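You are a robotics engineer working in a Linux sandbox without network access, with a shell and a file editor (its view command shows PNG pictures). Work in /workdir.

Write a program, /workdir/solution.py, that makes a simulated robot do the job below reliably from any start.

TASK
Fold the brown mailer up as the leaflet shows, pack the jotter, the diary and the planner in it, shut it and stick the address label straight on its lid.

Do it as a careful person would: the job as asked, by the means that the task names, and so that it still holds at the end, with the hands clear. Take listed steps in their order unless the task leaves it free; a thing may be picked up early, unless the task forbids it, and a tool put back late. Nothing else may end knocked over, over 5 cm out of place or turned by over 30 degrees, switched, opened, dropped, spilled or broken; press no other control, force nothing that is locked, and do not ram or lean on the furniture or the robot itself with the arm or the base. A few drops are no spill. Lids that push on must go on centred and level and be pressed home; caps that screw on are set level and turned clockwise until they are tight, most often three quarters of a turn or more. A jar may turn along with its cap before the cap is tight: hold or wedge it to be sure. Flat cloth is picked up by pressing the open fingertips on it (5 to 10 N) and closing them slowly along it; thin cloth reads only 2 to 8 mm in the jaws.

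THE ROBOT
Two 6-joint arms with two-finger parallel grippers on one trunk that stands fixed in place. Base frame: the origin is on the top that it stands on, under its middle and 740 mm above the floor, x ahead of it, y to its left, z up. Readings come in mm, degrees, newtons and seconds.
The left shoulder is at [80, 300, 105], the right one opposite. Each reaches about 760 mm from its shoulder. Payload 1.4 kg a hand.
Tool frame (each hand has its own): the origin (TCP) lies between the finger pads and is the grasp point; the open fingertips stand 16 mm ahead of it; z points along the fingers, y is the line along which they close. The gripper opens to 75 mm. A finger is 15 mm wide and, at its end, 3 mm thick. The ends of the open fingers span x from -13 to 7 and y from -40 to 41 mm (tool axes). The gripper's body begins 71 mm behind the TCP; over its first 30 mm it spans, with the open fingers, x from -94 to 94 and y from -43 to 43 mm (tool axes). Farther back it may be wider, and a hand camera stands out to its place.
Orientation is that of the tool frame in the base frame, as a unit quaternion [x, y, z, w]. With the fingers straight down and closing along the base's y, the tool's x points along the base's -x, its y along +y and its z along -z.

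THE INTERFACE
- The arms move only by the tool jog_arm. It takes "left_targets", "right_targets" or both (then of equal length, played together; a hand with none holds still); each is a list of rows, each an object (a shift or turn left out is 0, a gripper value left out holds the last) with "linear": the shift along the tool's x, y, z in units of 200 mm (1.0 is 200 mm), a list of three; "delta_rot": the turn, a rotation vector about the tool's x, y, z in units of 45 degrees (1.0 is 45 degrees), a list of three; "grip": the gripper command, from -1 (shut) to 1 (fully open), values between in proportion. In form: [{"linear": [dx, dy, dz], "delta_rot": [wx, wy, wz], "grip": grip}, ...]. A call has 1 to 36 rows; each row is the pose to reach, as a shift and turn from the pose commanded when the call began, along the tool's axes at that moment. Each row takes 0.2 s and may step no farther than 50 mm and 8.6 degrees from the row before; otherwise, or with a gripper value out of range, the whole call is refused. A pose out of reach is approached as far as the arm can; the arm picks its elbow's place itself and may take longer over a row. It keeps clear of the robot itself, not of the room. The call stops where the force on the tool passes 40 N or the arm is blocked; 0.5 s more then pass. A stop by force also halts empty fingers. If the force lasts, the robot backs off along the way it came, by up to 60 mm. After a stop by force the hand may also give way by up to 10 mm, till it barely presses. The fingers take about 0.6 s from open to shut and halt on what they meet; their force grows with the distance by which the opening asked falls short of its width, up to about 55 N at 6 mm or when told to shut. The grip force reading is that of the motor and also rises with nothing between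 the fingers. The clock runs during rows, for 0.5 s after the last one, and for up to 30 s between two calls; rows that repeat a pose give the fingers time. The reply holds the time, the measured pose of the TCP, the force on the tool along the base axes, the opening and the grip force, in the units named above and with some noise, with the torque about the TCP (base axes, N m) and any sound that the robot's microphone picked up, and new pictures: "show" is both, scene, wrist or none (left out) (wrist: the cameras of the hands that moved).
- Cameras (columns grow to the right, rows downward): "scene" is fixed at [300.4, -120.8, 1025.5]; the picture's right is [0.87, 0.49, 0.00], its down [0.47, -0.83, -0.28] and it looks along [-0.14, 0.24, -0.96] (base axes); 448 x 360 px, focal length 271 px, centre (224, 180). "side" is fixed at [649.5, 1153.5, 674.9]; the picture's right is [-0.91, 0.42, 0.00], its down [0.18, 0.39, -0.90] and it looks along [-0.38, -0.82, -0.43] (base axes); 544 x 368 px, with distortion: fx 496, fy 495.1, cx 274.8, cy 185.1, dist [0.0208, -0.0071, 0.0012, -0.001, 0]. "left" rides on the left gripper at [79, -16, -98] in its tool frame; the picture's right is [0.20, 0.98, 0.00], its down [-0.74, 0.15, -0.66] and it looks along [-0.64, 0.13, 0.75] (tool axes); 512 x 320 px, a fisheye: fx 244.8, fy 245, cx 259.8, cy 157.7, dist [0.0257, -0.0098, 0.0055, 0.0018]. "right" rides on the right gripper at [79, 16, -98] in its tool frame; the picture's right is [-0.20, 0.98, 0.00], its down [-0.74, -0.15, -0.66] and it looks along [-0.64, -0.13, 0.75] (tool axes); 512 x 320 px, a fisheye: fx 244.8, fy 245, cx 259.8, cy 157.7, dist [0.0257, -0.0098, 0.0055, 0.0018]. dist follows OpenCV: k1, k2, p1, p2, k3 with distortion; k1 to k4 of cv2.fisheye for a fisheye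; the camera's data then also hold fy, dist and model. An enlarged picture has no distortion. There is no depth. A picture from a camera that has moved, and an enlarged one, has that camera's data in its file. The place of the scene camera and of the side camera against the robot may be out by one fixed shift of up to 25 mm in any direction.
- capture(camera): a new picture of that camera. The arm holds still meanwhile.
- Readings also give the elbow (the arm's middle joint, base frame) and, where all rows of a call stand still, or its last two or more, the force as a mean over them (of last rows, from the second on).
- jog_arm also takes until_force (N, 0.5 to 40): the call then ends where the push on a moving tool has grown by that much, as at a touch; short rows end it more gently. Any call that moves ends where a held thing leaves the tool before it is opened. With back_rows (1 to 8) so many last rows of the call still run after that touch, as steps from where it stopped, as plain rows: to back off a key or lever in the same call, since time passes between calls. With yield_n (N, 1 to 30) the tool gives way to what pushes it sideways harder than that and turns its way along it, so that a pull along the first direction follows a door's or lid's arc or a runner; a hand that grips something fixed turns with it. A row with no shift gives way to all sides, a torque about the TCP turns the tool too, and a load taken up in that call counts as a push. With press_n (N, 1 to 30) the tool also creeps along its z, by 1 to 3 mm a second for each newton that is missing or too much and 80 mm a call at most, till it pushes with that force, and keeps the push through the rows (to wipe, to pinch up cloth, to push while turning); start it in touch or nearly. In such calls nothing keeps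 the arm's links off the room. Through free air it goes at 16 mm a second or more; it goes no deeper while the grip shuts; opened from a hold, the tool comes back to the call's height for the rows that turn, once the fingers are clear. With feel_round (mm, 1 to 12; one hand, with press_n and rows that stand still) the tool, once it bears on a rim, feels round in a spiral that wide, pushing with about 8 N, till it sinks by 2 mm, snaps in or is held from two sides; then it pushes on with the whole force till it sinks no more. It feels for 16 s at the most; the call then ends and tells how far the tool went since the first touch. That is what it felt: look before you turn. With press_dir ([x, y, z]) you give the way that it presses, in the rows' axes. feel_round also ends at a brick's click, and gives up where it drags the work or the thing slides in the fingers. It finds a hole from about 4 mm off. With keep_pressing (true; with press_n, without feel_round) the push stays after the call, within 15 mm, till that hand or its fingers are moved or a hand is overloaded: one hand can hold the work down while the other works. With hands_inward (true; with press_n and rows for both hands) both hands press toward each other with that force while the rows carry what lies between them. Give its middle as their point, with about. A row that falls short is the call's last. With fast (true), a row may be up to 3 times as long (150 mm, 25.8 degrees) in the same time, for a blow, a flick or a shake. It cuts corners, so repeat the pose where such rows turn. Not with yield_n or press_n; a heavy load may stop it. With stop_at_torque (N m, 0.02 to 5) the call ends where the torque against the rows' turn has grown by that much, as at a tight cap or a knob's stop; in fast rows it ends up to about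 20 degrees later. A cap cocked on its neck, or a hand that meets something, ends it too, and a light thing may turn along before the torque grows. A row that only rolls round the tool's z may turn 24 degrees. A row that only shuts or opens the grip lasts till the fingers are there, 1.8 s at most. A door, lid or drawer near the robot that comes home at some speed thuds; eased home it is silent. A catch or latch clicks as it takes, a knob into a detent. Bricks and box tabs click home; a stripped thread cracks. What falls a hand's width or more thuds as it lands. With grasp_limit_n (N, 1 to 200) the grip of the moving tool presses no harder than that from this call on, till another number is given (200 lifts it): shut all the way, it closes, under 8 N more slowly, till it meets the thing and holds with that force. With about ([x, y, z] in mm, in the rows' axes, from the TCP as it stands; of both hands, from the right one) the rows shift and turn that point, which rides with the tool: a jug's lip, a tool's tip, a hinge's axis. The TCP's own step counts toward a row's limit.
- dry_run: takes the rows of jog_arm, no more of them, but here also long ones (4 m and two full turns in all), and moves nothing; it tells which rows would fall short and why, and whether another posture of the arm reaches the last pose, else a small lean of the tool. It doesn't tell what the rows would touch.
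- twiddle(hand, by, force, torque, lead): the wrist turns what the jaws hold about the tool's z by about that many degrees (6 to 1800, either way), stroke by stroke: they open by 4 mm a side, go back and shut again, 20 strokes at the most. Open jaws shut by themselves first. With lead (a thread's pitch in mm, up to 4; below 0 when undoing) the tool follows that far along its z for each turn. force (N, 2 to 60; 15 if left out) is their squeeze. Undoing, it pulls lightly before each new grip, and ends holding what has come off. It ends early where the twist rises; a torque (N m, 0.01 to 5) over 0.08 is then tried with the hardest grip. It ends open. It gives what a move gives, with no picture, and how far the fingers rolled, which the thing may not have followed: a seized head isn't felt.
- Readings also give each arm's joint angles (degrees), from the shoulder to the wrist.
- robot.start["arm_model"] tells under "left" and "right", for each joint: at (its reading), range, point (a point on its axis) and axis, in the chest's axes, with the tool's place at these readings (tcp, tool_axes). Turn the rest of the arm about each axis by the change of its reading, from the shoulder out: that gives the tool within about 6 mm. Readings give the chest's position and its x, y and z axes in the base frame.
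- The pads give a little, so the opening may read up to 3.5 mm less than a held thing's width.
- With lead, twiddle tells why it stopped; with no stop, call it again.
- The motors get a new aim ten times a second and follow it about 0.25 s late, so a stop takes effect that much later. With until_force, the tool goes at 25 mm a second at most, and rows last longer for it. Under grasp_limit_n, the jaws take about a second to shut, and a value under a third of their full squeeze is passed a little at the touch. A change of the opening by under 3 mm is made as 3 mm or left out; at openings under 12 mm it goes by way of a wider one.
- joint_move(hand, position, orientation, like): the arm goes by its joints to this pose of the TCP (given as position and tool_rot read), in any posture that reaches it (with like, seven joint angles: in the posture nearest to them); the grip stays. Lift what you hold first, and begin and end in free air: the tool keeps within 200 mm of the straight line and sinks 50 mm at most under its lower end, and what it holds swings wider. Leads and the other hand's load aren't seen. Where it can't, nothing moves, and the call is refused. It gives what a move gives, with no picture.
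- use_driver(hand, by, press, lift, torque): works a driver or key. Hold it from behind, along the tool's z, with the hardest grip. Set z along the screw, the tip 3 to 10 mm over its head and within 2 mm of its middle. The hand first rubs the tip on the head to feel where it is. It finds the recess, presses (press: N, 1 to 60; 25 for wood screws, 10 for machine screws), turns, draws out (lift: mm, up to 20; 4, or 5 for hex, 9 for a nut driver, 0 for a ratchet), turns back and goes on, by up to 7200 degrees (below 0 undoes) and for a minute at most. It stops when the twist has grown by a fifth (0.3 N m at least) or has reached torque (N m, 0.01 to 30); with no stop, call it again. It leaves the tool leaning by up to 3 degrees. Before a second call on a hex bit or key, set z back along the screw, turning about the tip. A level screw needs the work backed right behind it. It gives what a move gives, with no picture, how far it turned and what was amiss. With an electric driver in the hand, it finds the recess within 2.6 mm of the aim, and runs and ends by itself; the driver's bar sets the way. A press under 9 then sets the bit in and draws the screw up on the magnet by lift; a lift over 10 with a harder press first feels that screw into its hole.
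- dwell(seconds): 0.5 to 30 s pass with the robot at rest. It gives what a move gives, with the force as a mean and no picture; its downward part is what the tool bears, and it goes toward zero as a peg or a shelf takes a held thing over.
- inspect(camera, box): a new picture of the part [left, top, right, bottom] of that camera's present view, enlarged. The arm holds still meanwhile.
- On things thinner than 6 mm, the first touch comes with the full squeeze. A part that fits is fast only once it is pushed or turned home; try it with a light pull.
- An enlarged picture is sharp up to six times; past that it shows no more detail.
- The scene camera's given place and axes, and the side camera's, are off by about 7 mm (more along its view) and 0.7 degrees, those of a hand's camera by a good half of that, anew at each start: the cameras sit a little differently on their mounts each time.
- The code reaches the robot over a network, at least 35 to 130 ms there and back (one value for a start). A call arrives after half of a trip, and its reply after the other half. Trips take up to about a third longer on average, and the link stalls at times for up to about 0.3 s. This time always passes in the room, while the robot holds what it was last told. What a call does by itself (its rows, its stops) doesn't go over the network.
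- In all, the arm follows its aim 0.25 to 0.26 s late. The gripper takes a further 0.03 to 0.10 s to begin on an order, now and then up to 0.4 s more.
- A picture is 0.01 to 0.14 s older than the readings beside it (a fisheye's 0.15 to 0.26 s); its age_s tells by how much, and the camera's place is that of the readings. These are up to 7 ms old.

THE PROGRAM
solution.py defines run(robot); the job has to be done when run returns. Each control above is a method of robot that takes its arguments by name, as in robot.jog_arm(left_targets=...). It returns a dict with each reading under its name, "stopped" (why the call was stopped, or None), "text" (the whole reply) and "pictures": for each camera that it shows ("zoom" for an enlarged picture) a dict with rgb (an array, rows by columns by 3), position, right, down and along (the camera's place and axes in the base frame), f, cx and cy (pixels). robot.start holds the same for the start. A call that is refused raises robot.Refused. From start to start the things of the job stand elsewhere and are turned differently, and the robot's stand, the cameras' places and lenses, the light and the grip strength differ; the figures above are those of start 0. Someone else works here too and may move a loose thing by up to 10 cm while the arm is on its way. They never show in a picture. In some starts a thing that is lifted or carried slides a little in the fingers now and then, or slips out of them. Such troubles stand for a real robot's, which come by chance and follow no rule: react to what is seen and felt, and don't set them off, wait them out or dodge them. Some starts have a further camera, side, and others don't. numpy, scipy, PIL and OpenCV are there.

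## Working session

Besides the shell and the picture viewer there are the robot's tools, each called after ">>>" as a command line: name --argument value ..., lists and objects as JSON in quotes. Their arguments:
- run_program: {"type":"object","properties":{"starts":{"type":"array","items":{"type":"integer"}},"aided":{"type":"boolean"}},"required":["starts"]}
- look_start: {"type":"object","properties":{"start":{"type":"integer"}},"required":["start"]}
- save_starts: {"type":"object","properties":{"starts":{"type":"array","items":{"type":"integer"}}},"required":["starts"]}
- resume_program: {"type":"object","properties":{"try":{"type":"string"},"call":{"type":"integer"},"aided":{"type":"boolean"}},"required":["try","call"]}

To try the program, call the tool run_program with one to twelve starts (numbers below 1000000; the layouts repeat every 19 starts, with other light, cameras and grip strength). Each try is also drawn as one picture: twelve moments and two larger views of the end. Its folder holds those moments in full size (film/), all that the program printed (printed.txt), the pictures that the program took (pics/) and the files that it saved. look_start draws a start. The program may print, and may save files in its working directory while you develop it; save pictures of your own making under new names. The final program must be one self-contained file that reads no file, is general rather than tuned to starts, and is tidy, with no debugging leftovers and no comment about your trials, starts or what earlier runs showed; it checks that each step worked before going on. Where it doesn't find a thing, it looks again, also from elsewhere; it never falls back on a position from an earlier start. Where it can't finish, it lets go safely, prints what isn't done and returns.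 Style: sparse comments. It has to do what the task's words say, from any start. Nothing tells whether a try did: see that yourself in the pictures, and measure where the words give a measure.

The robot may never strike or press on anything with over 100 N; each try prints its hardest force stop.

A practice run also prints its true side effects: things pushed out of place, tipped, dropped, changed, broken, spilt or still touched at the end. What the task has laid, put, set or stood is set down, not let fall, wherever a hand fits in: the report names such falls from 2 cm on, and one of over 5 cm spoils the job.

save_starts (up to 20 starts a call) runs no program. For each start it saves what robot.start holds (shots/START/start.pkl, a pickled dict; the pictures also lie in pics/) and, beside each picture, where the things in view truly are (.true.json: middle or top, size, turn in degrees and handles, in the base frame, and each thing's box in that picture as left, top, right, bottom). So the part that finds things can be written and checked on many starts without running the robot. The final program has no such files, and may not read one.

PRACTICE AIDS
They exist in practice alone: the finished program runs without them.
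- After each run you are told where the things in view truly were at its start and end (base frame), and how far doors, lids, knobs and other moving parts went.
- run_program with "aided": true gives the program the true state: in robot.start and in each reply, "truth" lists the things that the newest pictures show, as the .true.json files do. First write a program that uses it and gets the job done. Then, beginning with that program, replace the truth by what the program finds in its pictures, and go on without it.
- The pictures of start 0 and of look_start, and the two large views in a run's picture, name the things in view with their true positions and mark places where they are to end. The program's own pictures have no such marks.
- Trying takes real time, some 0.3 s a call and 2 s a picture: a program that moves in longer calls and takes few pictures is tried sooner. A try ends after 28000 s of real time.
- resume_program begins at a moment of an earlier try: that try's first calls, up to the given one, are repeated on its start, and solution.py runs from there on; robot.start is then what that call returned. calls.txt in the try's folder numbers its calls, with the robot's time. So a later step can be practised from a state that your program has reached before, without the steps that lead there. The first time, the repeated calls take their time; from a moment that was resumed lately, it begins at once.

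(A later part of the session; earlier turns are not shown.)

View /workdir/runs/092_start195/film.png

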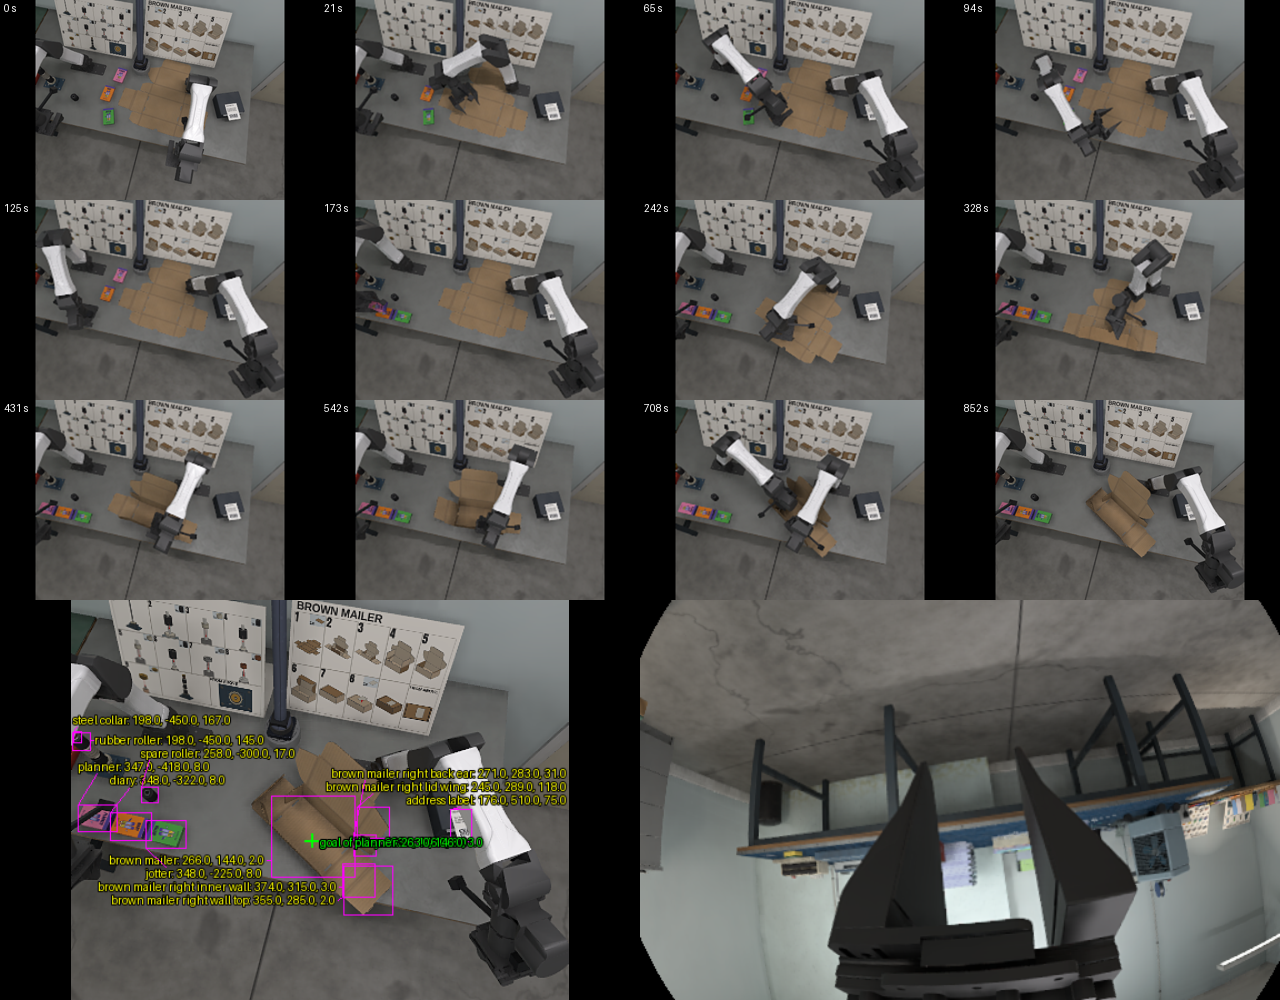

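View /workdir/runs/092_start203/film.png

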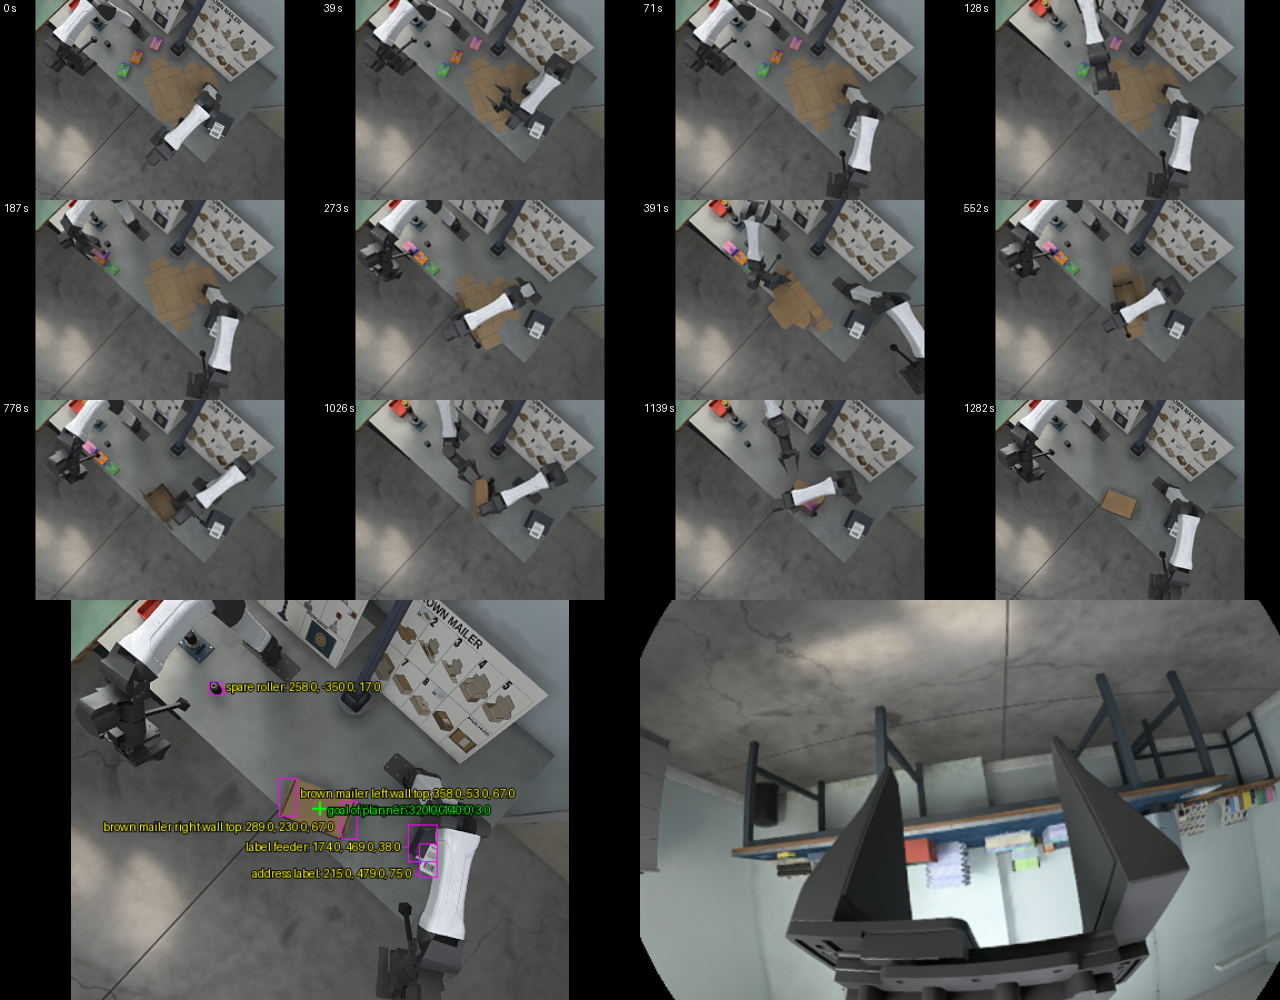

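```bash
cd /workdir; sed -n 1,520p src/job.py
```

```text
SIGN = {1: '+', -1: '-'}
LOCKED = {'outer': 90, 'top': 81, 'inner': 98, 'front ear': 90, 'back ear': 90}
LEFT_REST, RIGHT_REST = pose((470, 540, 190), toward(30, 35)), pose((500, -270, 190), toward(4, 35))
PACKING_PLACE = flat_pose(275, 80, -155)
LABEL_PLACE = flat_pose(0, 0, 180, 65.5)


def panel(M, name, **folds):
    return panel_poses(M, folds)[name]


def level(M):
    return flat_pose(*M[:2, 3], yaw_of(M))


def label_pinch(az, dip, height=0.0):
    return tip_at((33, -18, height), toward(az, 90 - dip, 90), (-2, 0, 10))


def pinching(G):
    return [shift(G @ pose((0, 0, -33)), (0, 0, 8)), G @ pose((0, 0, -28)), G]


def laying(L, az):
    """The hand above the label's place, down on it, and drawn out from under it."""
    G, ahead = L @ label_pinch(az, 28, 9), L[:3, :3] @ rot(EZ, az) @ EX
    return [shift(G, reach * ahead + (0, 0, up)) for reach, up in ((2, 30), (2, 0), (-28, 3))]


class Job(Rig):
    def __init__(self, robot):
        super().__init__(robot)
        self.M, self.folds, self.creases, self.filled, self.view = None, {}, set(), False, None
        self.edge, self.books, self.drawn, self.clutter, self.label, self.pinch, self.slid = None, {}, [], [], None, None, None
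        self.hold, self.held, self.jaws, self.borne = None, None, 60, 0

    def solids(self, low=True, mailer=True):
        """What the arms keep clear of: the post, the leaflet stands, the bench's other things and the work itself."""
        I, edge = np.eye(4), self.edge or 420
        out = [post((0, 0), 30, 1500), post((0, 0), 48, 100), block(pose((-72, 0, 0), rot(EY, -25)), (-400, 0), (-900, 900), -40, 400),
               block(I, (edge - 215 if self.edge else 130, edge - 185), (-900, -338), 0, 205)]
        if low:
            out += [block(I, (-400, edge), (-900, 900), -40, 0), block(I, (-400, edge), (-900, -170), 0, 35)]
        if self.label is None:
            out.append(block(I, (-400, edge), (390, 900), 0, 80))
        else:
            out.append(block(self.label, (-103, 17), FEEDER[2:], -75, 0))
        out += [block(T, (-27, 27), (-43, 43), 0, 16) for T in self.books.values()] + [post(p, 22, 36) for p in self.clutter]
        if mailer and self.M is not None:
            out += [prism(T, PANELS[name][3], 0, CARD) for name, T in panel_poses(self.M, self.folds).items()]
        return out

    def room(self, arm, path, opening, low=True, mailer=False):
        """How far a path keeps from the joints' limits and from the solids."""
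        q, margin = arm.solve(path)
        return min(2 * margin.min(), arm.clearance(q, self.solids(low, mailer), opening, alone=not low).min())

    def rest(self, arm):
        G = LEFT_REST if arm is self.left else RIGHT_REST
        if gap(arm.T, G)[0] > 25:
            arm.travel(G)

    def wait(self, seconds):
        self.call('dwell', seconds=seconds)

    def picture(self, border):
        view = self.eyes.scene(np.vstack([apply(T, CORNERS[name]) for name, T in panel_poses(self.M, self.folds).items()]), border)
        view.card = card_mask(view, self.M, self.folds, self.filled)
        return view

    def look(self, *free, far=False, tilted=False):
        """Finds the mailer anew, from farther and with the arms out of the way if need be. The creases named may have turned far."""
        loose = {**dict.fromkeys(free, 12), **dict.fromkeys(sorted(self.creases - set(free)), 3)}
        loose, fits = {name: spread for name, spread in loose.items() if name in self.creases}, []

        def fit(wide):
            slack = ((60, 60) if wide else (15, 15)) + ((2, 2, 3) if tilted else (0, 0, 0)) + (15 if wide else 6,)
            view = self.picture(130 if wide else 25)
            return *fit_mailer(view, self.M if tilted else level(self.M), self.folds, slack, loose), view

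        for wide in (far, True, True):
            fits.append(fit(wide))
            if fits[-1][0] < 0.2:
                break
            for arm in self.arms if wide else ():
                if not arm.bears:
                    self.rest(arm)
        best = min(fits, key=lambda found: found[0])
        if best[0] > (0.45 if self.left.bears else 0.35):
            raise Trouble('the mailer does not look as it should')
        _, self.M, self.folds, self.view = best
        if far or best is not fits[0]:
            _, self.M, self.folds, self.view = fit(False)
        if 'lid' in self.creases:
            self.folds['lid'] = np.clip(self.folds['lid'], -13, 3)
        if self.left.bears:
            self.left.goal = shift(self.left.goal, (self.left.T - self.left.goal)[:3, 3] * (1, 1, 0))

    def in_place(self):
        """Whether the mailer still lies where it was seen."""
        view = self.picture(40)
        miss, (less, M, _) = misfit(view, self.M, self.folds), fit_mailer(view, self.M, self.folds, (15, 15, 0, 0, 0, 6), {})
        self.note('in place', miss * 100, less * 100, gap(M, self.M)[0])
        return miss < 0.4 and (miss < less + 0.05 or gap(M, self.M)[0] < 9)

    def approach(self, arm, place, width):
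        """Takes the hand to place(), and follows if the mailer is moved meanwhile."""
        for _ in range(4):
            arm.travel(arm.eased(place()), width)
            if self.in_place():
                return
            self.rest(arm)
            self.look(far=True)
        raise Trouble('the mailer does not stay in place')

    def survey(self):
        """Finds the blank, then learns from it how far the arms and cameras are out."""
        for _ in range(3):
            self.rest(self.left)
            self.find_blank()
            if self.calibrate():
                return
        raise Trouble('the blank is not to be seen')

    def calibrate(self):
        """False if the blank was not seen well, or was moved meanwhile."""
        eyes = self.eyes
        view = eyes.scene(apply(self.M, [(x, y, 0) for x in (-297, 124) for y in (-236, 236)]), 10)
        M = self.M
        scene = refine(view, lambda u: (nudged(view.T, u * SCENE_ERRORS), M, {}), np.zeros(6), (12, 8, 4, 3))[1]
        sights, u = [], np.zeros(43)
        for arm in self.arms:
            for G in eyes.viewpoints(arm, M[:3, 3], 8):
                try:
                    arm.travel(G)
                except Trouble:
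                    continue
                seen = eyes.hand(arm)

                def state(v):
                    return nudged(seen.T, v * (15, 15, 15, 4, 4, 4)), M, {}

                edges = refine(seen, state, align(seen, state, 6))[1]
                if edges.good > max(70, 0.7 * edges.expected):
                    sights.append(edges)
            self.rest(arm)
        M, before = self.M, refine(view, lambda u: (view.T, M @ flat_pose(*u * 9), {}), np.zeros(3))[0] * 9
        view = self.picture(10)
        _, after, _ = fit_mailer(view, M, {}, (15, 15, 0, 0, 0, 6), {})
        self.note('moved', gap(after, M @ flat_pose(*before)), misfit(view, after, {}) * 100)
        if max(gap(after, M @ flat_pose(*before))) > 2.5 or misfit(view, after, {}) > 0.2 or len(sights) < 8:
            return False
        u, self.M = eyes.adjust(M, scene, sights, u)
        for arm in self.arms:
            arm.goal = arm.T
        for e in sights:
            e.view.T = eyes.camera(e.view.arm, e.view.q)
        self.edge = eyes.table_edge([e.view for e in sights])
        self.note('calibration', len(sights), self.edge)
        return True

    def find_blank(self):
        view = self.eyes.scene()
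        best = None
        for yaw in (-25, 0, 25):
            def state(u):
                return view.T, flat_pose(*(vec(230, 170, yaw) + u * (80, 80, 20))), {}
            u, edges = refine(view, state, align(view, state, 3, (10, 4)), (6, 4))
            if best is None or edges.good > best[0]:
                best = edges.good, state(u)[1]
        self.M = best[1]

    def spot(self, view, name, near, reach, least):
        return spot_book(view, name, near, reach, least, [T for other, T in self.books.items() if other != name])

    def find_book(self, name):
        """Looks over the whole bench: from above, then through each hand."""
        def views():
            yield self.eyes.scene([(x, y, 0) for x in (-40, 390) for y in (-520, 160)])
            for arm in self.arms:
                self.rest(arm)
            yield self.eyes.scene()
            yield from self.eyes.peer(self.right, [(self.edge - 60, -380, 0), (200, -200, 0), (70, -130, 0)])
            self.rest(self.right)
            yield from self.eyes.peer(self.left, [(260, 100, 0), (70, 120, 0)])

        for view in views():
            T = self.spot(view, name, flat_pose(170, -90, 0), 440, 0.35)
            self.note('find', name, spot_book.score, self.book_error(name, T))
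            if T is not None and -70 < T[0, 3] < self.edge + 20:
                self.books[name] = T
                return
        raise Trouble(f'the {name} is not to be seen')

    def book_grasp(self, name, berth, arms):
        """An arm and its pose across the book, upright and central if that may be. None if no hand fits."""
        T, ways = self.books.pop(name), []
        for arm, az, lean, along in product(arms, (90, -90), (0, 15, -15, 30, -30), (0, 18, -18)):
            G = T @ tip_at((0, along, 3 + abs(lean) / 10), toward(az, lean))
            room = self.room(arm, [G, arm.eased(shift(G, (0, 0, 60)))], 75, False, self.filled)
            cost = 25 * (lean != 0) + abs(lean) / 3 + abs(along) / 4 + abs(arm.solve(G)[0][5]) / 30 + 45 * (arm is self.left)
            if room > berth:
                ways.append((min(room, 14) * 3 - cost, arm, G))
        self.books[name] = T
        return max(ways, key=lambda way: way[0])[1:] if ways else None

    def draw_out(self, name):
        """Where no fingers fit beside the book, their tips on its cover draw it into the open."""
        T, ways = self.books.pop(name), []
        fixtures, clutter = [post((0, 0), 50, 20)] + self.feet, [post(p, 30, 36) for p in self.clutter + [(0, 0)]]
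        if self.filled:
            clutter.append(block(self.M, (-70, 70), (-108, 108), 0, 66))
        for aside in (0, 30, -30, 60, -60, 90, -90):
            way = 80 * rot(EZ, aside) @ unit(vec(200, -60, 0) - T[:3, 3])
            if T[0, 3] + way[0] > self.edge - 25:
                continue
            swept = np.vstack([moved(shift(T, t * way), BOOK_BALLS) for t in (0.5, 0.75, 1)])
            free = min(solid_gaps(fixtures, swept[:len(BOOK_BALLS)]).min(), 3 * solid_gaps(clutter, swept).min())
            for arm, y, az, (lean, roll) in product(self.arms, (0, -22, 22, -33, 33), range(0, 360, 30), [(0, 0), *product((25, 45), (0, 90, -90))]):
                G = tip_at(apply(T, (0, y, BOOK[2] + 2 + lean / 8)), toward(az, lean, roll))
                path = [arm.eased(shift(G, (0, 0, 30)))] + [shift(G, t * way) for t in np.linspace(0, 1, 5)]
                if arm.solve(path)[1].min() > 1:
                    room = self.room(arm, path, 14, False, self.filled)
                    cost = abs(y) / 8 + abs(aside) / 10 + lean / 3 + 10 * sum(np.all(gap(G, P) < vec(15, 35)) for P in self.drawn)
                    ways.append((min(room, 12) + 2 * min(room - 5, 0) + min(free, 0) - cost, arm, [G, shift(G, way)]))
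        self.books[name] = T
        if not ways:
            raise Trouble(f'the {name} is out of reach')
        _, arm, path = max(ways, key=lambda way: way[0])
        self.drawn.append(path[0])
        self.rest(arm.other)
        with suppress(Trouble):
            self.stroke(arm, path, 14, 6)
            self.books[name] = shift(T, 0.8 * (path[1] - path[0])[:3, 3])

    def view_book(self, name):
        was = self.books[name]
        arm = self.right if was[1, 3] < 40 else self.left
        self.rest(arm.other)
        for view in self.eyes.peer(arm, [was[:3, 3]]):
            T = self.spot(view, name, was, 90, 0.45)
            self.note('view', name, spot_book.score, self.book_error(name, T))
            self.books[name] = was if T is None else T

    def sight_book(self, name, berth):
        """Brings a hand over the book, and makes sure through its camera that the book is still there."""
        doubt, unseen = 0, []
        for _ in range(12):
            if name not in self.books:
                self.find_book(name)
            grasp = self.book_grasp(name, berth + doubt, self.arms)
            if not grasp:
                self.view_book(name)
                if not self.book_grasp(name, berth + doubt, self.arms):
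                    self.draw_out(name)
                continue
            arm, G = grasp
            self.rest(arm.other)
            arm.travel(arm.eased(shift(G, (0, 0, 60))), 75)
            was = self.books.pop(name)
            T = self.spot(self.eyes.hand(arm), name, was, 130, 0.55)
            self.note('sight', name, spot_book.score, T is not None and (inv(was) @ T)[:2, 3], self.book_error(name, T))
            if T is None:  # the hand's camera may be dazzled: a place where the book has been found again counts
                T = next((P for P in unseen if gap(was, P)[0] < 22), None)
                unseen.append(was)
            if T is not None:
                self.books[name] = T @ flat_pose(0, 0, 180 * round(yaw_of(inv(was) @ T) / 180))
                grasp = self.book_grasp(name, berth, [arm])
                if gap(was, T)[0] < 30:
                    if grasp:
                        return grasp
                    doubt += 5
        raise Trouble(f'the {name} is not to be found under the hand')

    def carry_path(self, arm, G, end, height, approach):
        """A low way over the table that keeps its distance and rises to the height; the last stretch comes along the approach, unturned."""
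        turn = (arm.solve(end)[0] - arm.solve(G)[0]) @ (arm.kin.sign[0], 0, 0, 0, 0, arm.kin.sign[2])
        turn += wrap(yaw_of(end @ inv(G)) - turn)
        first, last, solids, ways = G[:2, 3], end[:2, 3] - approach, self.solids() + [post(p, 22, 90) for p in self.clutter], []
        for via in [(first + last) / 2] + [vec(x, y) for x in (140, 190, 240, 290) for y in range(-330, 151, 80)]:
            legs = np.linalg.norm(via - first), np.linalg.norm(last - via)
            path = [arm.eased(pose((*p, 19 + np.interp(np.linalg.norm(p - end[:2, 3]), (200, 300), (height, 45))), rot(EZ, turn * t) @ G[:3, :3]))
                    for p, t in ((first, 0), (via, legs[0] / (sum(legs) + 1)), (last, 1), (end[:2, 3], 1))]
            q, margin = arm.solve(stepped(path[:3], 25, 12))
            room = np.minimum(arm.clearance(q, solids, BOOK[0]), 25)
            ways.append((min(margin.min(), 3) * 50 + room.min() * 20 + room.mean() * 10 - sum(legs), path))
        return max(ways, key=lambda way: way[0])[1]

    def carry_book(self, name, arm, G, target, height, approach=(0, 0), ready=lambda: True):
        """False if the book was missed, lost on the way, or brought back."""
        hold = inv(self.books.pop(name)) @ G
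        end = max((target @ flat_pose(0, 0, a) @ hold for a in (0, 180)),
                  key=lambda P: min(self.room(arm, [P, arm.eased(shift(P, (0, 0, height)))], 60, False), 14) - abs(arm.solve(P)[0][5]) / 30)
        arm.travel(arm.eased(shift(G, (0, 0, 45))))
        path = [G]
        try:
            arm.line(G, step=6)
            if arm.T[2, 3] < G[2, 3] + 6 and abs(arm.grip(0) - BOOK[0]) < 5:
                arm.load, arm.bears = moved(inv(hold), BOOK_BALLS), True
                path += stepped([G, *self.carry_path(arm, G, end, height, approach)], 15, 6)
                arm.follow(path[1:], hold=1)
                arm.settle()
                if not ready():
                    raise Trouble('the place has moved')
                arm.line(end, step=7)
                if arm.opening > 45:
                    self.books[name] = target
        except Trouble:
            if arm.bears and arm.opening > 45:
                arm.back_along(path)
        arm.load, arm.bears = arm.load[:0], False
        arm.grip(60 if name in self.books else min(75, arm.opening + 15))
        arm.line(arm.eased(shift(arm.goal, (0, 0, max(0, height + 19 - arm.goal[2, 3])))))
        return name in self.books

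    def park(self, name):
        """Lays the book aside, at the right; the left hand passes on what only it can reach."""
        spot = flat_pose(self.edge - 48, -226 - 96 * list(COVERS).index(name), 0)
        for berth in (9, 9, 15, 15, 15, 15):
            arm, G = self.sight_book(name, berth)
            if self.carry_book(name, arm, G, spot if arm is self.right else flat_pose(210, -50, 45), 45) and arm is self.right:
                return
        raise Trouble(f'the {name} cannot be moved')

    def find_clutter(self):
        """Something small and dark may stand where the books are carried."""
        middle = flat_pose(self.edge - 150, -275, 0, 17)

        def views():
            self.right.travel(pose((290, 30, 170), toward(55, 25)))
            yield self.eyes.scene([middle[:3, 3]], 150, 15)
            yield from self.eyes.peer(self.right, [middle[:3, 3]])

        for view in views():
            dark, T = match(view, -view.light, middle, (-12, 12, -12, 12), [(-36, 36, -36, 36)], 90, [0], 3, 9)
            self.note('clutter', dark, T is not None and T[:2, 3], self.thing('spare roller') and apply(self.gauge, self.thing('spare roller')['centre']))
            if dark > 0.5:
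                return self.clutter.append(T[:3, 3])

    def clear_table(self):
        for name in COVERS:
            self.find_book(name)
        self.find_clutter()
        for name in sorted(COVERS, key=lambda name: -self.books[name][0, 3]):
            self.park(name)
        self.rest(self.right)

    def stroke(self, arm, path, width, force):
        """Moves the fingertips along the table, pressing."""
        arm.travel(arm.eased(shift(path[0], (0, 0, 30))), width)
        try:
            arm.line(path[0], step=10)
            arm.follow([path[0]] * 5 + stepped(path, 8, 3), hold=2, press_n=force, press_dir=(-path[0][2, :3]).tolist())
            away = vec(0, 0, 35)
        except Trouble:
            away = (path[0] - arm.T)[:3, 3] / 2 + (0, 0, 35)
        arm.told, arm.goal = arm.shown, arm.T
        arm.line(arm.eased(shift(arm.T, away)))

    def slide_blank(self):
        """Turns the flat blank by its edge and draws it forward until the front wall juts over the table's edge."""
        for _ in range(20):
            self.look(far=True)
            M, turn = self.M, wrap(-22 - yaw_of(self.M))
            side = -np.sign(turn)
            if abs(turn) > 5:
                way = vec(self.edge - 25 - apply(M, (68, -205, 0))[0], 150 - M[1, 3], 0)
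            else:
                way = vec(self.edge + 34, 37, 0) - apply(M, (124, -72, 0))
            if abs(turn) > 5 and -15 < way[0] < 60 and abs(way[1]) < 80:
                path, turn = [pose(apply(M, (side * 68, -205, 17)), toward(60, 0))], np.clip(turn, -24, 24)
                for t in np.linspace(0, 1, 8):
                    path.append(shift(path[-1], -side * (16 + abs(turn) / 0.18) / 8 * rot(EZ, t * turn) @ M[:3, 0]))
                self.rest(self.left)
                self.stroke(self.right, path, 0, 2)
                self.rest(self.right)
            elif abs(way[0]) > 5 or abs(way[1]) > 20:
                way[1] *= abs(way[1]) > 12
                far = np.linalg.norm(way)
                way *= (min(1.15 * far, 120) + min(19, 10 + far)) / far
                spots = [pose(apply(M, (x, y, CARD + 17)), toward(0, 0, roll)) for y in (0, -35, -70) for x in (-15, 20) for roll in (90, -90)]
                G = max(spots, key=lambda G: min(self.room(self.left, [G, shift(G, way)], 75, False), 15))
                self.stroke(self.left, [G, shift(G, way)], 75, 11)
            else:
                return self.rest(self.left)
        raise Trouble('the blank does not follow the fingers')

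    def raise_front(self):
        arm, hold = self.right, pose((112, -72, CARD / 2), aim(rot(EZ, 133) @ EX, y=EZ))

        def at(a):
            return shift(panel(self.M, 'front', front=a) @ hold, (0, 0, min(4, a / 15)))

        for _ in range(3):
            self.slide_blank()
            first = max(25, round(self.folds.get('front', 0)))
            arm.travel(at(first) @ pose((0, 0, -45)), 75)
            if self.in_place():
                arm.line(at(first), step=10)
                if arm.grip(0) > 1:
                    arm.follow([at(a) for a in range(first + 5, 121, 5)], hold=15)
                    arm.follow([at(a) for a in range(115, 69, -5)])
                    self.folds['front'] = 63
                    self.creases |= {'front', 'front ear+', 'front ear-'}
                arm.grip(50)
                arm.withdraw()
            self.rest(arm)
            self.look('front')
            if self.folds.get('front', 0) > 45:
                return
        raise Trouble('the front wall does not stay up')

    def take_front(self, y, lean, angle):
        """The left hand takes the front wall from above; self.held is its pose on that wall."""
        arm, self.hold = self.left, (y, lean, angle)
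        if arm.bears:
            self.let_go()
            self.look()
        self.held = pose((104, y, CARD / 2), aim(rot(EZ, 180 + np.sign(y) * lean) @ EX, x=np.sign(y) * EY))

        def slack():
            return (self.holder_pose(self.M) - self.holder_pose(self.M, angle))[:3, 3] * (1, 1, 0)

        def grasp():
            return shift(self.holder_pose(self.M, angle), slack())

        for _ in range(3):
            self.M = level(self.M)
            self.approach(arm, lambda: grasp() @ pose((0, 0, -55)), self.jaws)
            with suppress(Trouble):
                arm.line(grasp(), step=10)
                if 1 < arm.grip(0) < 8:
                    self.M, self.folds['front'], self.borne, arm.bears = shift(self.M, slack()), angle, 0, True
                    return
            self.let_go()
            self.rest(arm)
            self.look('front')
        raise Trouble('the front wall is not between the fingers')

    def holder_pose(self, M, angle=None):
        return panel(M, 'front', front=self.folds['front'] if angle is None else angle) @ self.held

    def move_box(self, *goals, lift=2):
        """Moves the box by its front wall, and takes that again if it slips."""
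        arm = self.left
        for _ in range(3):
            if not arm.bears:
                self.take_front(*self.hold)
            path, hand = stepped([self.M, *goals], 10, 4), inv(self.M) @ shift(arm.goal, (0, 0, self.borne))
            try:
                arm.follow([shift(M @ hand, (0, 0, lift)) for M in path] + [path[-1] @ hand], hold=1)
                self.M, self.borne = goals[-1], 0
                return
            except Trouble:
                if arm.opening > 1:
                    raise
            self.M = level(arm.T @ inv(hand))
            self.let_go()
            self.look(far=True)
            goals = path[nearest(path, self.M):]
        raise Trouble('the box keeps slipping')

    def let_go(self):
        self.left.bears = False
        self.left.grip(self.jaws - 8)
        self.left.withdraw(55)

    def set_front(self):
        self.take_front(45, 12, 80)
        self.move_box(flat_pose(352, 138, 0))
        self.left.follow([shift(self.holder_pose(self.M, a), (0, 0, 2)) for a in range(85, 156, 5)])
        self.wait(25)
        self.left.follow([self.holder_pose(self.M, a) for a in range(150, 89, -5)])
        self.folds.update({'front': 90, 'front ear+': -14, 'front ear-': -14})

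    def pinch_panel(self, arm, place, width, run, *free, **how):
        for _ in range(3):
            self.look(*free, **how)
            with suppress(Trouble):
                arm.travel(place() @ pose((0, 0, -run)), width)
                arm.line(place(), step=10)
                if arm.grip(0) > 1:
                    return
                arm.grip(width)
                arm.withdraw(run)
            self.rest(arm)
            width = 70
        raise Trouble('the card is not between the fingers')

    def raise_back(self):
        arm, M = self.right, self.M
        self.move_box(M @ hinge(vec(0, 236, 0), -EX, 20), lift=0)
        self.M, self.folds['front'] = shift(self.M @ hinge(vec(59, 0, 0), EY, -6), (0, 0, -4)), 84
        hold = pose((-103, -133, CARD / 2), aim(rot(EZ, 67) @ EX, x=EX))
        self.pinch_panel(arm, lambda: panel(self.M, 'back ear-', **self.folds) @ hold, 55, 32, tilted=True)
        self.let_go()
        self.left.travel(pose((220, 720, 230), toward(70, 35)))

        def box(t, pitch):
            return M @ flat_pose(-72 * t, -6 - 12 * t, -12 * t) @ hinge(vec(59, 0, 0), EY, pitch)

        def at(a, t, pitch):
            return panel(box(t, pitch), 'back ear-', **{'back': a, 'back ear-': np.interp(a, (122, 165), (0, -36))}) @ hold

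        arm.line(at(0, 0, 34), step=8, turn=4)
        arm.follow([at(a, min(1, a / 70), np.interp(a, (0, 90), (34, 22))) for a in range(5, 166, 4)], hold=3)
        self.wait(30)
        arm.follow([at(a, 1, np.interp(a, (90, 120), (6, 22))) for a in range(160, 89, -5)], hold=1)
        arm.grip(40)
        arm.withdraw()
        self.M = M @ flat_pose(-80, -13, -6)
        self.folds.update(front=87, back=85, lid=-6)
        self.creases |= {'back', 'lid', 'back ear-', 'back ear+'}
        self.rest(arm)
        self.look('back', 'lid', 'front')
        if min(self.folds['back'], self.folds['front']) < 70:
            raise Trouble('the front and back walls do not stay up')
        self.folds.update(back=84, lid=self.folds['lid'] + self.folds['back'] - 84)
        self.creases.remove('back')
```

```bash
cd /workdir; sed -n 520,1013p src/job.py
```

```text
        self.creases.remove('back')

    def hold_for(self, s):
        self.rest(self.right)
        self.take_front(*(78, 22, 86) if s < 0 else (-68, 22, 89))
        if s < 0:
            self.move_box(flat_pose(275, 145, 5))
        else:
            tip = hinge(vec(0, -100, 0), EX, 4)
            self.move_box(self.M @ tip, flat_pose(290, 110, -100) @ tip, flat_pose(305, 110, -150) @ tip,
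                          flat_pose(275, 160, 168) @ tip, flat_pose(275, 160, 168))
        self.bear_down()
        self.look()

    def bear_down(self):
        arm, self.borne = self.left, 2
        arm.goal = shift(arm.goal, (0, 0, max(0, arm.T[2, 3] - arm.goal[2, 3])))
        arm.settle()
        arm.line(shift(arm.goal, (0, 0, -self.borne)))

    def regrip(self, angle):
        """The wall turns a little between the pads whenever they bear the box."""
        self.left.grip(30)
        self.look('front', 'outer-', 'outer+')
        self.M, self.folds['front'], self.borne = level(self.M), angle, 0
        self.left.line(self.holder_pose(self.M))
        self.left.settle()
        self.left.grip(0)
        self.bear_down()

    def fold_ear(self, s, end):
        arm, name = self.right, f'{end} ear{SIGN[s]}'
        x, first, last = (-99, vec(80, 60, 70), vec(135, 50, 20)) if end == 'back' else (95, vec(95, 45, 0), vec(62, 50, -12))
        wall = self.folds[end]

        def at(a):
            az, lean, roll = first + (last - first) * max(a, 0) / 165
            folds = {name: a, end: np.interp(a, (90, 160), (wall, min(wall, 68) if end == 'back' and s < 0 else wall - 2))}
            p = apply(panel(self.M, name, **folds), (x, s * 136, -4))
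            return tip_at(p, self.M[:3, :3] @ toward(-s * az, lean, -s * roll))

        if not self.left.bears:
            self.hold_for(s)
        arm.travel(at(-30) @ pose((0, 0, -50)), 0)
        arm.line(at(-30), step=10)
        if arm.lag > 9:
            raise Trouble('the finger does not get behind an ear')
        arm.follow([at(a) for a in range(-22, 169, 10)])
        followed = arm.lag < 18
        self.wait(20 if followed else 0.5)
        arm.follow([at(a) for a in range(155, 49, -15)])
        arm.withdraw(70)
        if followed:
            self.folds.update({name: 97, end: min(wall, 68) if end == 'back' and s < 0 else wall})
            self.look()
        folded, straight = (misfit(self.view, self.M, {**self.folds, name: a}) for a in (92, -8))
        self.note('ear', 1000 * (straight - folded))
        if not followed or straight < folded - 0.005:
            self.folds[name] = -8
            raise Trouble('an ear does not fold in')

    def right_back(self):
        """Folding its first ear has pushed the back wall outward: a push on the wing sets it upright again."""
        arm = self.right

        def at(a, off):
            return tip_at(apply(panel(self.M, 'back', back=a), (-190, -122, -off)), self.M[:3, :3] @ toward(70, 50, 45))

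        self.move_box(flat_pose(275, 145, 5))
        self.look()
        start = at(self.folds['back'] - 8, 9)
        arm.travel(start @ pose((0, 0, -45)), 0)
        arm.line(start, at(80, 3), at(97, 3), step=10, hold=3)
        arm.line(at(76, 9), at(76, 9) @ pose((0, 0, -45)))
        self.folds['back'] = 85
        self.rest(arm)

    def set_for_roll(self, s):
        if s < 0:
            self.right_back()
        self.move_box(flat_pose(265, 155, -35) if s < 0 else flat_pose(275, 150, 170))
        self.regrip(90)

    def raise_flap(self, s):
        """The left hand tips the box so that the right fingers get under the side flap and lift it."""
        arm, name, M = self.right, 'outer' + SIGN[s], flat_pose(275, 145, 5) if s < 0 else flat_pose(275, 160, 182)

        def at(u, z, lean):
            past_wing = np.interp(z, (60, 95), (0, 10 if s > 0 else 0))
            return M @ tip_at((past_wing, s * (98 + u), z), rot(EX, -s * lean) @ rot(EY, 2 * past_wing) @ aim(-EZ, x=s * EX))

        arc = [at(105 * math.cos(a), 105 * math.sin(a), 60 - 6 * a) for a in np.radians(range(23, 96, 6))]
        self.creases.add(name)
        for more in (0, 3, 6):
            self.move_box(M, M @ hinge(vec(0, -s * (236 if s < 0 else 100), 0), s * EX, more + (11 if s < 0 else 14)))
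            arm.travel(at(170, 60, 58), 0)
            arm.line(at(165, 36, 58), at(100, 34, 58), step=10)
            self.move_box(M, lift=0)
            arm.follow(arc, hold=15)
            arm.follow(arc[:1:-2] + [at(125, 80, 58)])
            self.folds[name] = 46
            self.rest(arm)
            self.look(name)
            self.note('flap', misfit(self.view, self.M, self.folds) * 100, misfit(self.view, self.M, {**self.folds, name: 3}) * 100)
            if self.folds[name] > 20 and misfit(self.view, self.M, self.folds) < misfit(self.view, self.M, {**self.folds, name: 3}):
                return
            self.folds[name] = 3
            self.regrip(self.folds['front'])
        raise Trouble('the side flap does not stay up')

    def roll_side(self, s):
        self.look()
        arm, M, tag = self.right, level(self.M), SIGN[s]

        def at(u, z, lean, width):
            R = rot(EX, -s * lean) @ rot(EY, np.interp(lean, (15, 58), (19, 30))) @ aim(-EZ, x=EX)
            return M @ tip_at((6, s * (98 + u), z), R, (-2, -s * np.sign(R[1, 1]) * width / 2, 16))

        def rolled(phi):
            c, n = math.cos(math.radians(phi)), math.sin(math.radians(phi))
            inner = vec(-6.5 * phi / 180, 66.8) + np.interp(phi, (40, 150), (30, 44)) * vec(-n, c) + 1.5 * vec(c, n)
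            span = inner - vec(1.5, np.interp(phi, (45, 90, 135, 180), (45, 42, 33, 22.8)))
            width = float(np.linalg.norm(span))
            return at(*inner, min(58, heading(span * (-1, 1))), width), width

        arc = [at(105 * math.cos(a), 105 * math.sin(a), 58 - 5 * a, 0) for a in np.radians(range(35, 96, 6))]
        arm.travel(arc[0], 0)
        arm.follow(arc, hold=1)
        self.folds['outer' + tag], self.heard = 88, ''
        widths = [10, 20, 30, 40, 50, 52, 52]
        arm.follow([at(-9, 104 - w / 8, 50 + w / 8, w) for w in widths], widths)
        for first, squeeze in ((20, 12), (165, 17), (145, 12), (165, 20), (110, 12), (145, 17), (110, 20)):
            with suppress(Trouble):
                arm.follow(*zip(*map(rolled, range(first, 181, 5))), grasp_limit_n=200)
                arm.grip(0)
                arm.grip(0, grasp_limit_n=squeeze, hold=3)
                arm.line(shift(arm.goal, (0, 0, -18)), step=2, hold=1)
            arm.grip(20, grasp_limit_n=200)
            if self.heard.count('click') > 1:
                break
        else:
            raise Trouble('the tabs of a side wall do not click home')
        self.folds.update({name + tag: angle for name, angle in LOCKED.items()}, front=89, back=88 if s < 0 else 90)
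        self.creases -= {name + tag for name in LOCKED} | ({'front'} if s > 0 else set())
        arm.line(shift(arm.goal, (0, 0, 88)))
        self.let_go()
        self.rest(arm)
        self.look('lid')

    def set_for_packing(self):
        self.jaws, self.filled = 29, True
        self.take_front(-70, 15, 89)
        self.move_box(PACKING_PLACE)
        self.let_go()
        self.rest(self.left)

    def pack(self, name, layer):
        def place():
            self.rest(self.right)
            self.look('lid')
            if np.any(gap(self.M, PACKING_PLACE) > vec(25, 15)):
                self.set_for_packing()
                self.look('lid')
            return level(self.M) @ flat_pose(3, 0, 0, CARD + BOOK[2] * layer + 1)

        P = place()
        for _ in range(7):
            if name not in self.books:
                self.find_book(name)
            if np.all(np.abs(apply(inv(P) @ self.books[name], BOOK_BALLS[:, :3]))[:, :2] < (50, 85)):
                return self.books.pop(name)
            arm, G = self.sight_book(name, 5)
            if arm is self.left or G[2, 2] > -0.99:
                self.park(name)
                continue
            felt = self.carry_book(name, arm, G, P, 85, -55 * P[:2, 0], self.in_place)
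            P = place()
            T = self.spot(self.eyes.scene([P[:3, 3]], 250), name, P, 60, 0.6 if felt else 0.45)
            self.note('packed', name, spot_book.score, T is not None and where(inv(P) @ T))
            if felt or T is not None:
                self.books[name] = P if T is None else T
        raise Trouble(f'the {name} is not packed')

    def fold_tuck(self):
        arm = self.right
        self.rest(arm)
        self.look()
        self.take_front(-70, 15, 89)
        self.move_box(flat_pose(275, 150, 152))
        self.bear_down()

        def at(a, lid):
            K = crease_frame(self.M, {**self.folds, 'lid': lid}, 'tuck')
            return K @ pose(R=rot(EZ, a)) @ pose((38, 0, 73), rot(EY, -85) @ aim(-EX, y=EY))

        self.pinch_panel(arm, lambda: at(0, self.folds['lid']), 50, 45, 'lid')
        lid = self.folds['lid']
        arm.follow([at(a, np.interp(a, (60, 130), (lid, -24))) for a in range(5, 136, 5)])
        self.wait(15)
        arm.follow([at(a, np.interp(a, (80, 130), (6, -24))) for a in range(130, 79, -5)])
        arm.grip(30)
        arm.withdraw(50)
        self.folds.update(tuck=77, lid=-2)

    def squeeze(self, s):
        """One finger brings the wing round, the other backs the lid, until the two lie flat on each other."""
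        arm, name = self.right, 'wing' + SIGN[s]

        def at(a, give=0.0):
            r = np.interp(a, (60, 170), (reach, 32))
            tip = rot(EZ, a) @ vec(r, -1.5, 0)
            span = tip + vec(np.interp(a, (45, 90, 135, 180), (22, 25, 32, r)), 1.5, 0)
            width, lean = min(float(np.linalg.norm(span)), 68), min(42 if s > 0 else 56, 90 - heading(span))
            R = rot(EZ, -lean) @ rot(EY, 5 if s > 0 else -9) @ aim(-EX, y=s * EY)
            return crease_frame(self.M, self.folds, name) @ tip_at(tip + (0, give, -s * 180), R, (-2, s * width / 2, 16)), width

        def sweep(angles, give, **how):
            arm.follow(*map(list, zip(*(at(a, np.interp(a, (0, 20, 50, 105), (0, give, give, 0))) for a in angles))), **how)

        for reach, give in ((43, 12), (40, 9), (45, 15)):
            self.look()
            G, width = at(-22)
            arm.travel(G @ pose((0, 0, -45)), width)
            arm.line(G, step=10)
            sweep(range(-22, 66, 5), give, hold=1)
            sweep(range(65, 176, 5), give, hold=2)
            folded = 3.7 < arm.grip(0) < 11
            self.wait(25 if folded else 0.5)
            sweep(range(170, 69, -10), 0, hold=1)
            arm.withdraw(60)
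            if folded:
                self.folds[name] = 104
                return
            self.rest(arm)
        raise Trouble('a wing of the lid does not fold')

    def fold_wing(self, s):
        self.rest(self.right)
        if s > 0:
            self.take_front(1, 0, 89)
            self.move_box(flat_pose(280, 140, 135))
        else:
            self.move_box(flat_pose(290, 130, 75), flat_pose(275, 145, 10))
        self.bear_down()
        self.squeeze(s)

    def set_for_closing(self):
        self.rest(self.right)
        self.move_box(flat_pose(292, 150, 25))
        self.let_go()
        self.rest(self.left)

    def swing_lid(self):
        """One finger swings the lid down while the other keeps the tuck bent in."""
        arm, rest = self.left, np.clip(self.folds['lid'], -6, 3)

        def at(lid, tuck=114, width=None):
            K = crease_frame(self.M, {**self.folds, 'lid': lid}, 'tuck')
            lean = np.interp(lid, (5, 68, 78, 96), (30, 41, 66, 100)) + 0.42 * (114 - tuck)
            tip, out = vec(0.25 * (114 - tuck) - 36, -1.5, 0), rot(EZ, tuck) @ -EY
            width = width or (1.5 - out @ tip) / (out @ rot(EZ, -lean) @ EY)
            tip -= np.interp(tuck, (66, 85), (0, 6)) * np.interp(lid, (50, 70), (1, 0.3)) * rot(EZ, -25) @ EX
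            return K @ tip_at(tip, rot(EZ, -lean) @ rot(EY, -33) @ aim(-EX, y=EY), (-2, -width / 2, 16)), width

        def play(steps, **how):
            arm.follow(*map(list, zip(*steps)), **how)

        if self.folds['lid'] < 30:
            self.approach(arm, lambda: at(rest - 3, 64, 75)[0] @ pose((0, 0, -40)), 75)
            arm.line(at(rest - 3, 64, 75)[0], step=10)
            play([at(rest + (a - 66) / 5, a) for a in range(66, 115, 3)], hold=1)
            play(map(at, [*range(12, 69, 3), *range(68, 79, 2)]))
        else:
            self.approach(arm, lambda: shift(at(80, width=46)[0], (0, 0, 65)), 46)
        play([at(a, width=46) for a in range(80, 97, 2)], hold=3)
        self.wait(20)
        arm.line(shift(arm.goal, (0, 0, 15)), step=3)
        arm.line(shift(arm.goal, (0, 0, 50)), step=8)

    def shut(self):
        self.look()
        for _ in range(4):
            self.swing_lid()
            self.folds.update(lid=91, tuck=88)
            self.creases.clear()
            self.rest(self.left)
            self.look()
            lid = self.lid_angle()
            self.note('lid', lid)
            if lid > 83:
                return
            self.folds.update(lid=lid, tuck=76)
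            if lid < 30:
                self.take_front(1, 0, 89)
                self.set_for_closing()
                self.look()
        raise Trouble('the lid does not stay shut')

    def lid_angle(self):
        """Seen through the right hand's camera, from low down."""
        views = list(self.eyes.peer(self.right, [self.M[:3, 3] + (0, 0, 60)], (66, 76), 10))
        self.rest(self.right)
        fits = [fit_mailer(view, self.M, {**self.folds, 'lid': lid}, (3, 3, 1.5, 0, 0, 1), {'lid': 12}) for view in views for lid in (91, 65, 10)]
        if not fits:
            raise Trouble('the lid is not to be seen')
        return min(fits, key=lambda fit: fit[0])[2]['lid']

    def find_label(self):
        arm = self.left

        def views():
            bench = [(x, y, 75) for x in (-40, 390) for y in (370, 700)]
            for G in pose((330, 170, 210), toward(-25, 30)), LEFT_REST, pose((420, 250, 190), toward(-8, 30)):
                arm.travel(G)
                yield self.eyes.scene(bench, margin=12)
            yield from self.eyes.peer(arm, [(250, 500, 75), (120, 580, 75)])

        for view in views():
            T = spot_label(view, flat_pose(190, 560, 0, 75), 210, 60, [FEEDER], 0.5)
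            if T is not None and printed(view, T) > 0.05:
                self.label = T
                closer = spot_label(self.eyes.scene([T[:3, 3]], 90), T, 12, 6, [FEEDER], 0.5)
                self.label = T if closer is None else closer
                self.note('label', spot_label.score, self.label_error())
                return
        raise Trouble('the label is not to be seen')

    def label_grasp(self):
        """A pinch of the label's free corner, flat and square if that may be: the fingers' azimuth and dip, and their opening."""
        def worth(az, dip, width):
            G = self.label @ label_pinch(az, dip)
            return min(self.room(self.left, [*pinching(G), shift(G, (0, 0, 70))], width), 4) * 10 - dip - 2 * abs(az - 87)

        return max(((az, dip, 24 + dip ** 2 / 170) for az in (85, 90) for dip in range(10, 62, 3)), key=lambda p: worth(*p))

    def turn_box(self):
        """Pushes the shut box round to where the left hand can lay the label on it."""
        self.find_label()
        arm, az = self.left, self.label_grasp()[0]

        def turned(a):
            return level(self.M) @ hinge(vec(0, -113 * np.sign(a), 0), EZ, a)

        def worth(a):
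            q, margin = arm.solve(laying(turned(a) @ LABEL_PLACE, az))
            return min(2 * margin.min(), arm.clearance(q, self.solids(True, False), 12).min() + 10, 20) - abs(a) / 5

        for _ in range(5):
            self.look()
            turn = max(range(-60, 61, 3), key=worth)
            self.note('turn', turn, worth(turn), worth(0))
            if worth(0) > worth(turn) - 4:
                return
            places = [level(self.M) @ flat_pose(16, 0, 0)] + [turned(a) for a in np.linspace(0, turn + 3 * np.sign(turn), 8)]
            ways = [[T @ tip_at((64, np.sign(turn) * 80, 45), toward(180, 12, roll)) for T in places] for roll in (90, 135, 180, -135, -90)]
            path = max(ways, key=lambda way: self.room(arm, way + [shift(way[-1], (0, 0, 45))], 0))
            arm.travel(arm.eased(shift(path[0], (0, 0, 45))), 0)
            arm.line(*path, step=8, hold=2)
            self.M = places[-1]
            away = shift(path[-1], 14 * self.M[:3, 0])
            arm.line(away, arm.eased(shift(away, (0, 0, 50))))

    def pinch_label(self):
        arm, sure = self.left, False
        for _ in range(4):
            was, (self.pinch, dip, width) = self.label, self.label_grasp()
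            G = was @ label_pinch(self.pinch, dip)
            self.note('pinch', self.pinch, dip)
            arm.travel(shift(G, (0, 0, 70)), width)
            T = spot_label(self.eyes.hand(arm), was, 30, 12, [FEEDER], 0.4)
            self.note('label close', spot_label.score, T is not None and where(inv(was) @ T))
            if sure or T is not None and gap(was, T)[0] < 21:
                arm.travel(pinching(G)[0])
                arm.line(*pinching(G)[1:], step=8)
                arm.settle()
                arm.grip(0)
                arm.line(shift(G, (0, 0, 20)), step=3)
                return arm.line(shift(G, 20 * was[:3, 0] + (0, 0, 70)), step=5)
            self.find_label()
            sure = gap(was, self.label)[0] < 6
        raise Trouble('the label is not to be found under the hand')

    def held_label(self):
        """Where the label lies against its proper place in the left hand, or None if it is not seen there."""
        near = self.left.T @ inv(label_pinch(self.pinch, 0))
        T = spot_label(self.eyes.scene([near[:3, 3]], 90), near, 14, 12, [], 0.3)
        self.note('held label', spot_label.score, T is not None and where(inv(near) @ T))
        if T is not None:
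            return inv(near) @ T if np.any(gap(near, T) > vec(9, 3.5)) else np.eye(4)

    def fetch_label(self):
        """Brings the label over the lid."""
        arm = self.left
        for _ in range(3):
            if self.pinch is None:
                self.pinch_label()
            self.look()
            self.approach(arm, lambda: level(self.M) @ LABEL_PLACE @ label_pinch(self.pinch, 28, 45), None)
            arm.settle()
            self.slid = self.held_label()
            if self.slid is not None:
                return
            self.find_label()
            self.pinch = None
        raise Trouble('the label does not come off its feeder')

    def dab(self, arm, P, **how):
        arm.line(arm.goal, shift(P, (0, 0, 7)), shift(P, (0, 0, 1)), step=8)
        arm.follow([arm.goal] * 6, press_n=5, **how)
        arm.told = arm.shown

    def lay_label(self):
        """The right fingertips hold the label down while the left finger slides out from under it."""
        arm, other, L = self.left, self.right, level(self.M) @ LABEL_PLACE
        if self.pinch is None:
            return
        above, G, clear = laying(L @ inv(self.slid), self.pinch)
        arm.line(above)
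        arm.settle()
        arm.line(G, step=4)
        ways = [tip_at(apply(L, (-12, 12, 0)), toward(a, lean, roll)) for a in range(60, 151, 15) for lean in (15, 30) for roll in (0, 45)]
        P = max(ways, key=lambda P: self.room(other, [P, P @ pose((0, 0, -35))], 0))
        other.travel(P @ pose((0, 0, -40)), 0)
        self.dab(other, P, keep_pressing=True)
        self.pinch = None
        with suppress(Trouble):
            arm.line(shift(G, (0, 0, 3)), width=12, hold=3)
            arm.line(clear, step=3)
        with suppress(Trouble):
            arm.line(shift(arm.goal, (0, 0, 40)))
        other.line(shift(P, (0, 0, 30)))
        self.rest(other)
        self.rest(arm)

    def press_label(self):
        self.look()
        L = level(self.M) @ LABEL_PLACE
        places = [apply(L, (x, y * (-1) ** i, 0)) for i, x in enumerate(np.linspace(-34, 34, 5)) for y in (24, 8, -8, -24)]
        ways = [(arm, [tip_at(p, toward(az, lean)) for p in places]) for lean in (0, 15, 30) for arm in self.arms for az in range(-90, 91, 30)]
        arm, spots = max(ways, key=lambda way: min(self.room(way[0], way[1] + [shift(P, (0, 0, 35)) for P in way[1]], 0, False), 12))
        arm.travel(shift(spots[0], (0, 0, 35)), 0)
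        for P in spots:
            self.dab(arm, P)
            arm.goal = shift(P, (0, 0, 7))
        arm.line(shift(arm.goal, (0, 0, 35)))

    def check_label(self):
        for arm in self.arms:
            self.rest(arm)
        self.look()
        L = level(self.M) @ LABEL_PLACE
        T = spot_label(self.view, L, 40, 30, [], 0.25)
        self.note('stuck', spot_label.score, T is not None and where(inv(L) @ T))
        if T is None or np.any(gap(L, T) > vec(25, 8)):
            raise Trouble('the label does not lie straight on the lid')

    def free(self, arm):
        arm.bears, arm.load = False, arm.load[:0]
        with suppress(Trouble):
            arm.grip(min(75, arm.opening + 20))
            arm.withdraw(40)
        with suppress(Trouble):
            self.rest(arm)

    def attempt(self, step, *args):
        """After a trouble the hands are freed, except one that still holds the mailer or the label, and the step begins anew."""
        for tries_left in (2, 1, 0):
            try:
                return step(*args)
            except Trouble as trouble:
                self.note('TROUBLE', str(trouble)[:200])
                if not tries_left:
                    raise
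            self.free(self.right)
            if not (self.pinch or self.left.bears and self.left.opening > 1):
                self.free(self.left)
            if self.edge:
                with suppress(Trouble):
                    self.look(far=True)

    def plan(self):
        """The parts of the job, each with its steps."""
        def side(s):
            return [(self.hold_for, s), (self.fold_ear, s, 'back'), (self.fold_ear, s, 'front'),
                    (self.raise_flap, s), (self.set_for_roll, s), (self.roll_side, s)]

        return {
            'making room for the blank': [(self.survey,), (self.clear_table,)],
            'raising the front and back walls': [(self.raise_front,), (self.set_front,), (self.raise_back,)],
            'folding the side walls': side(-1) + side(1),
            'packing the books': [(self.set_for_packing,)] + [(self.pack, name, layer) for layer, name in enumerate(COVERS)],
            'shutting the lid': [(self.fold_tuck,), (self.fold_wing, 1), (self.fold_wing, -1), (self.set_for_closing,), (self.shut,)],
            'sticking the label on': [(self.turn_box,), (self.fetch_label,), (self.lay_label,), (self.press_label,), (self.check_label,)],
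        }
```

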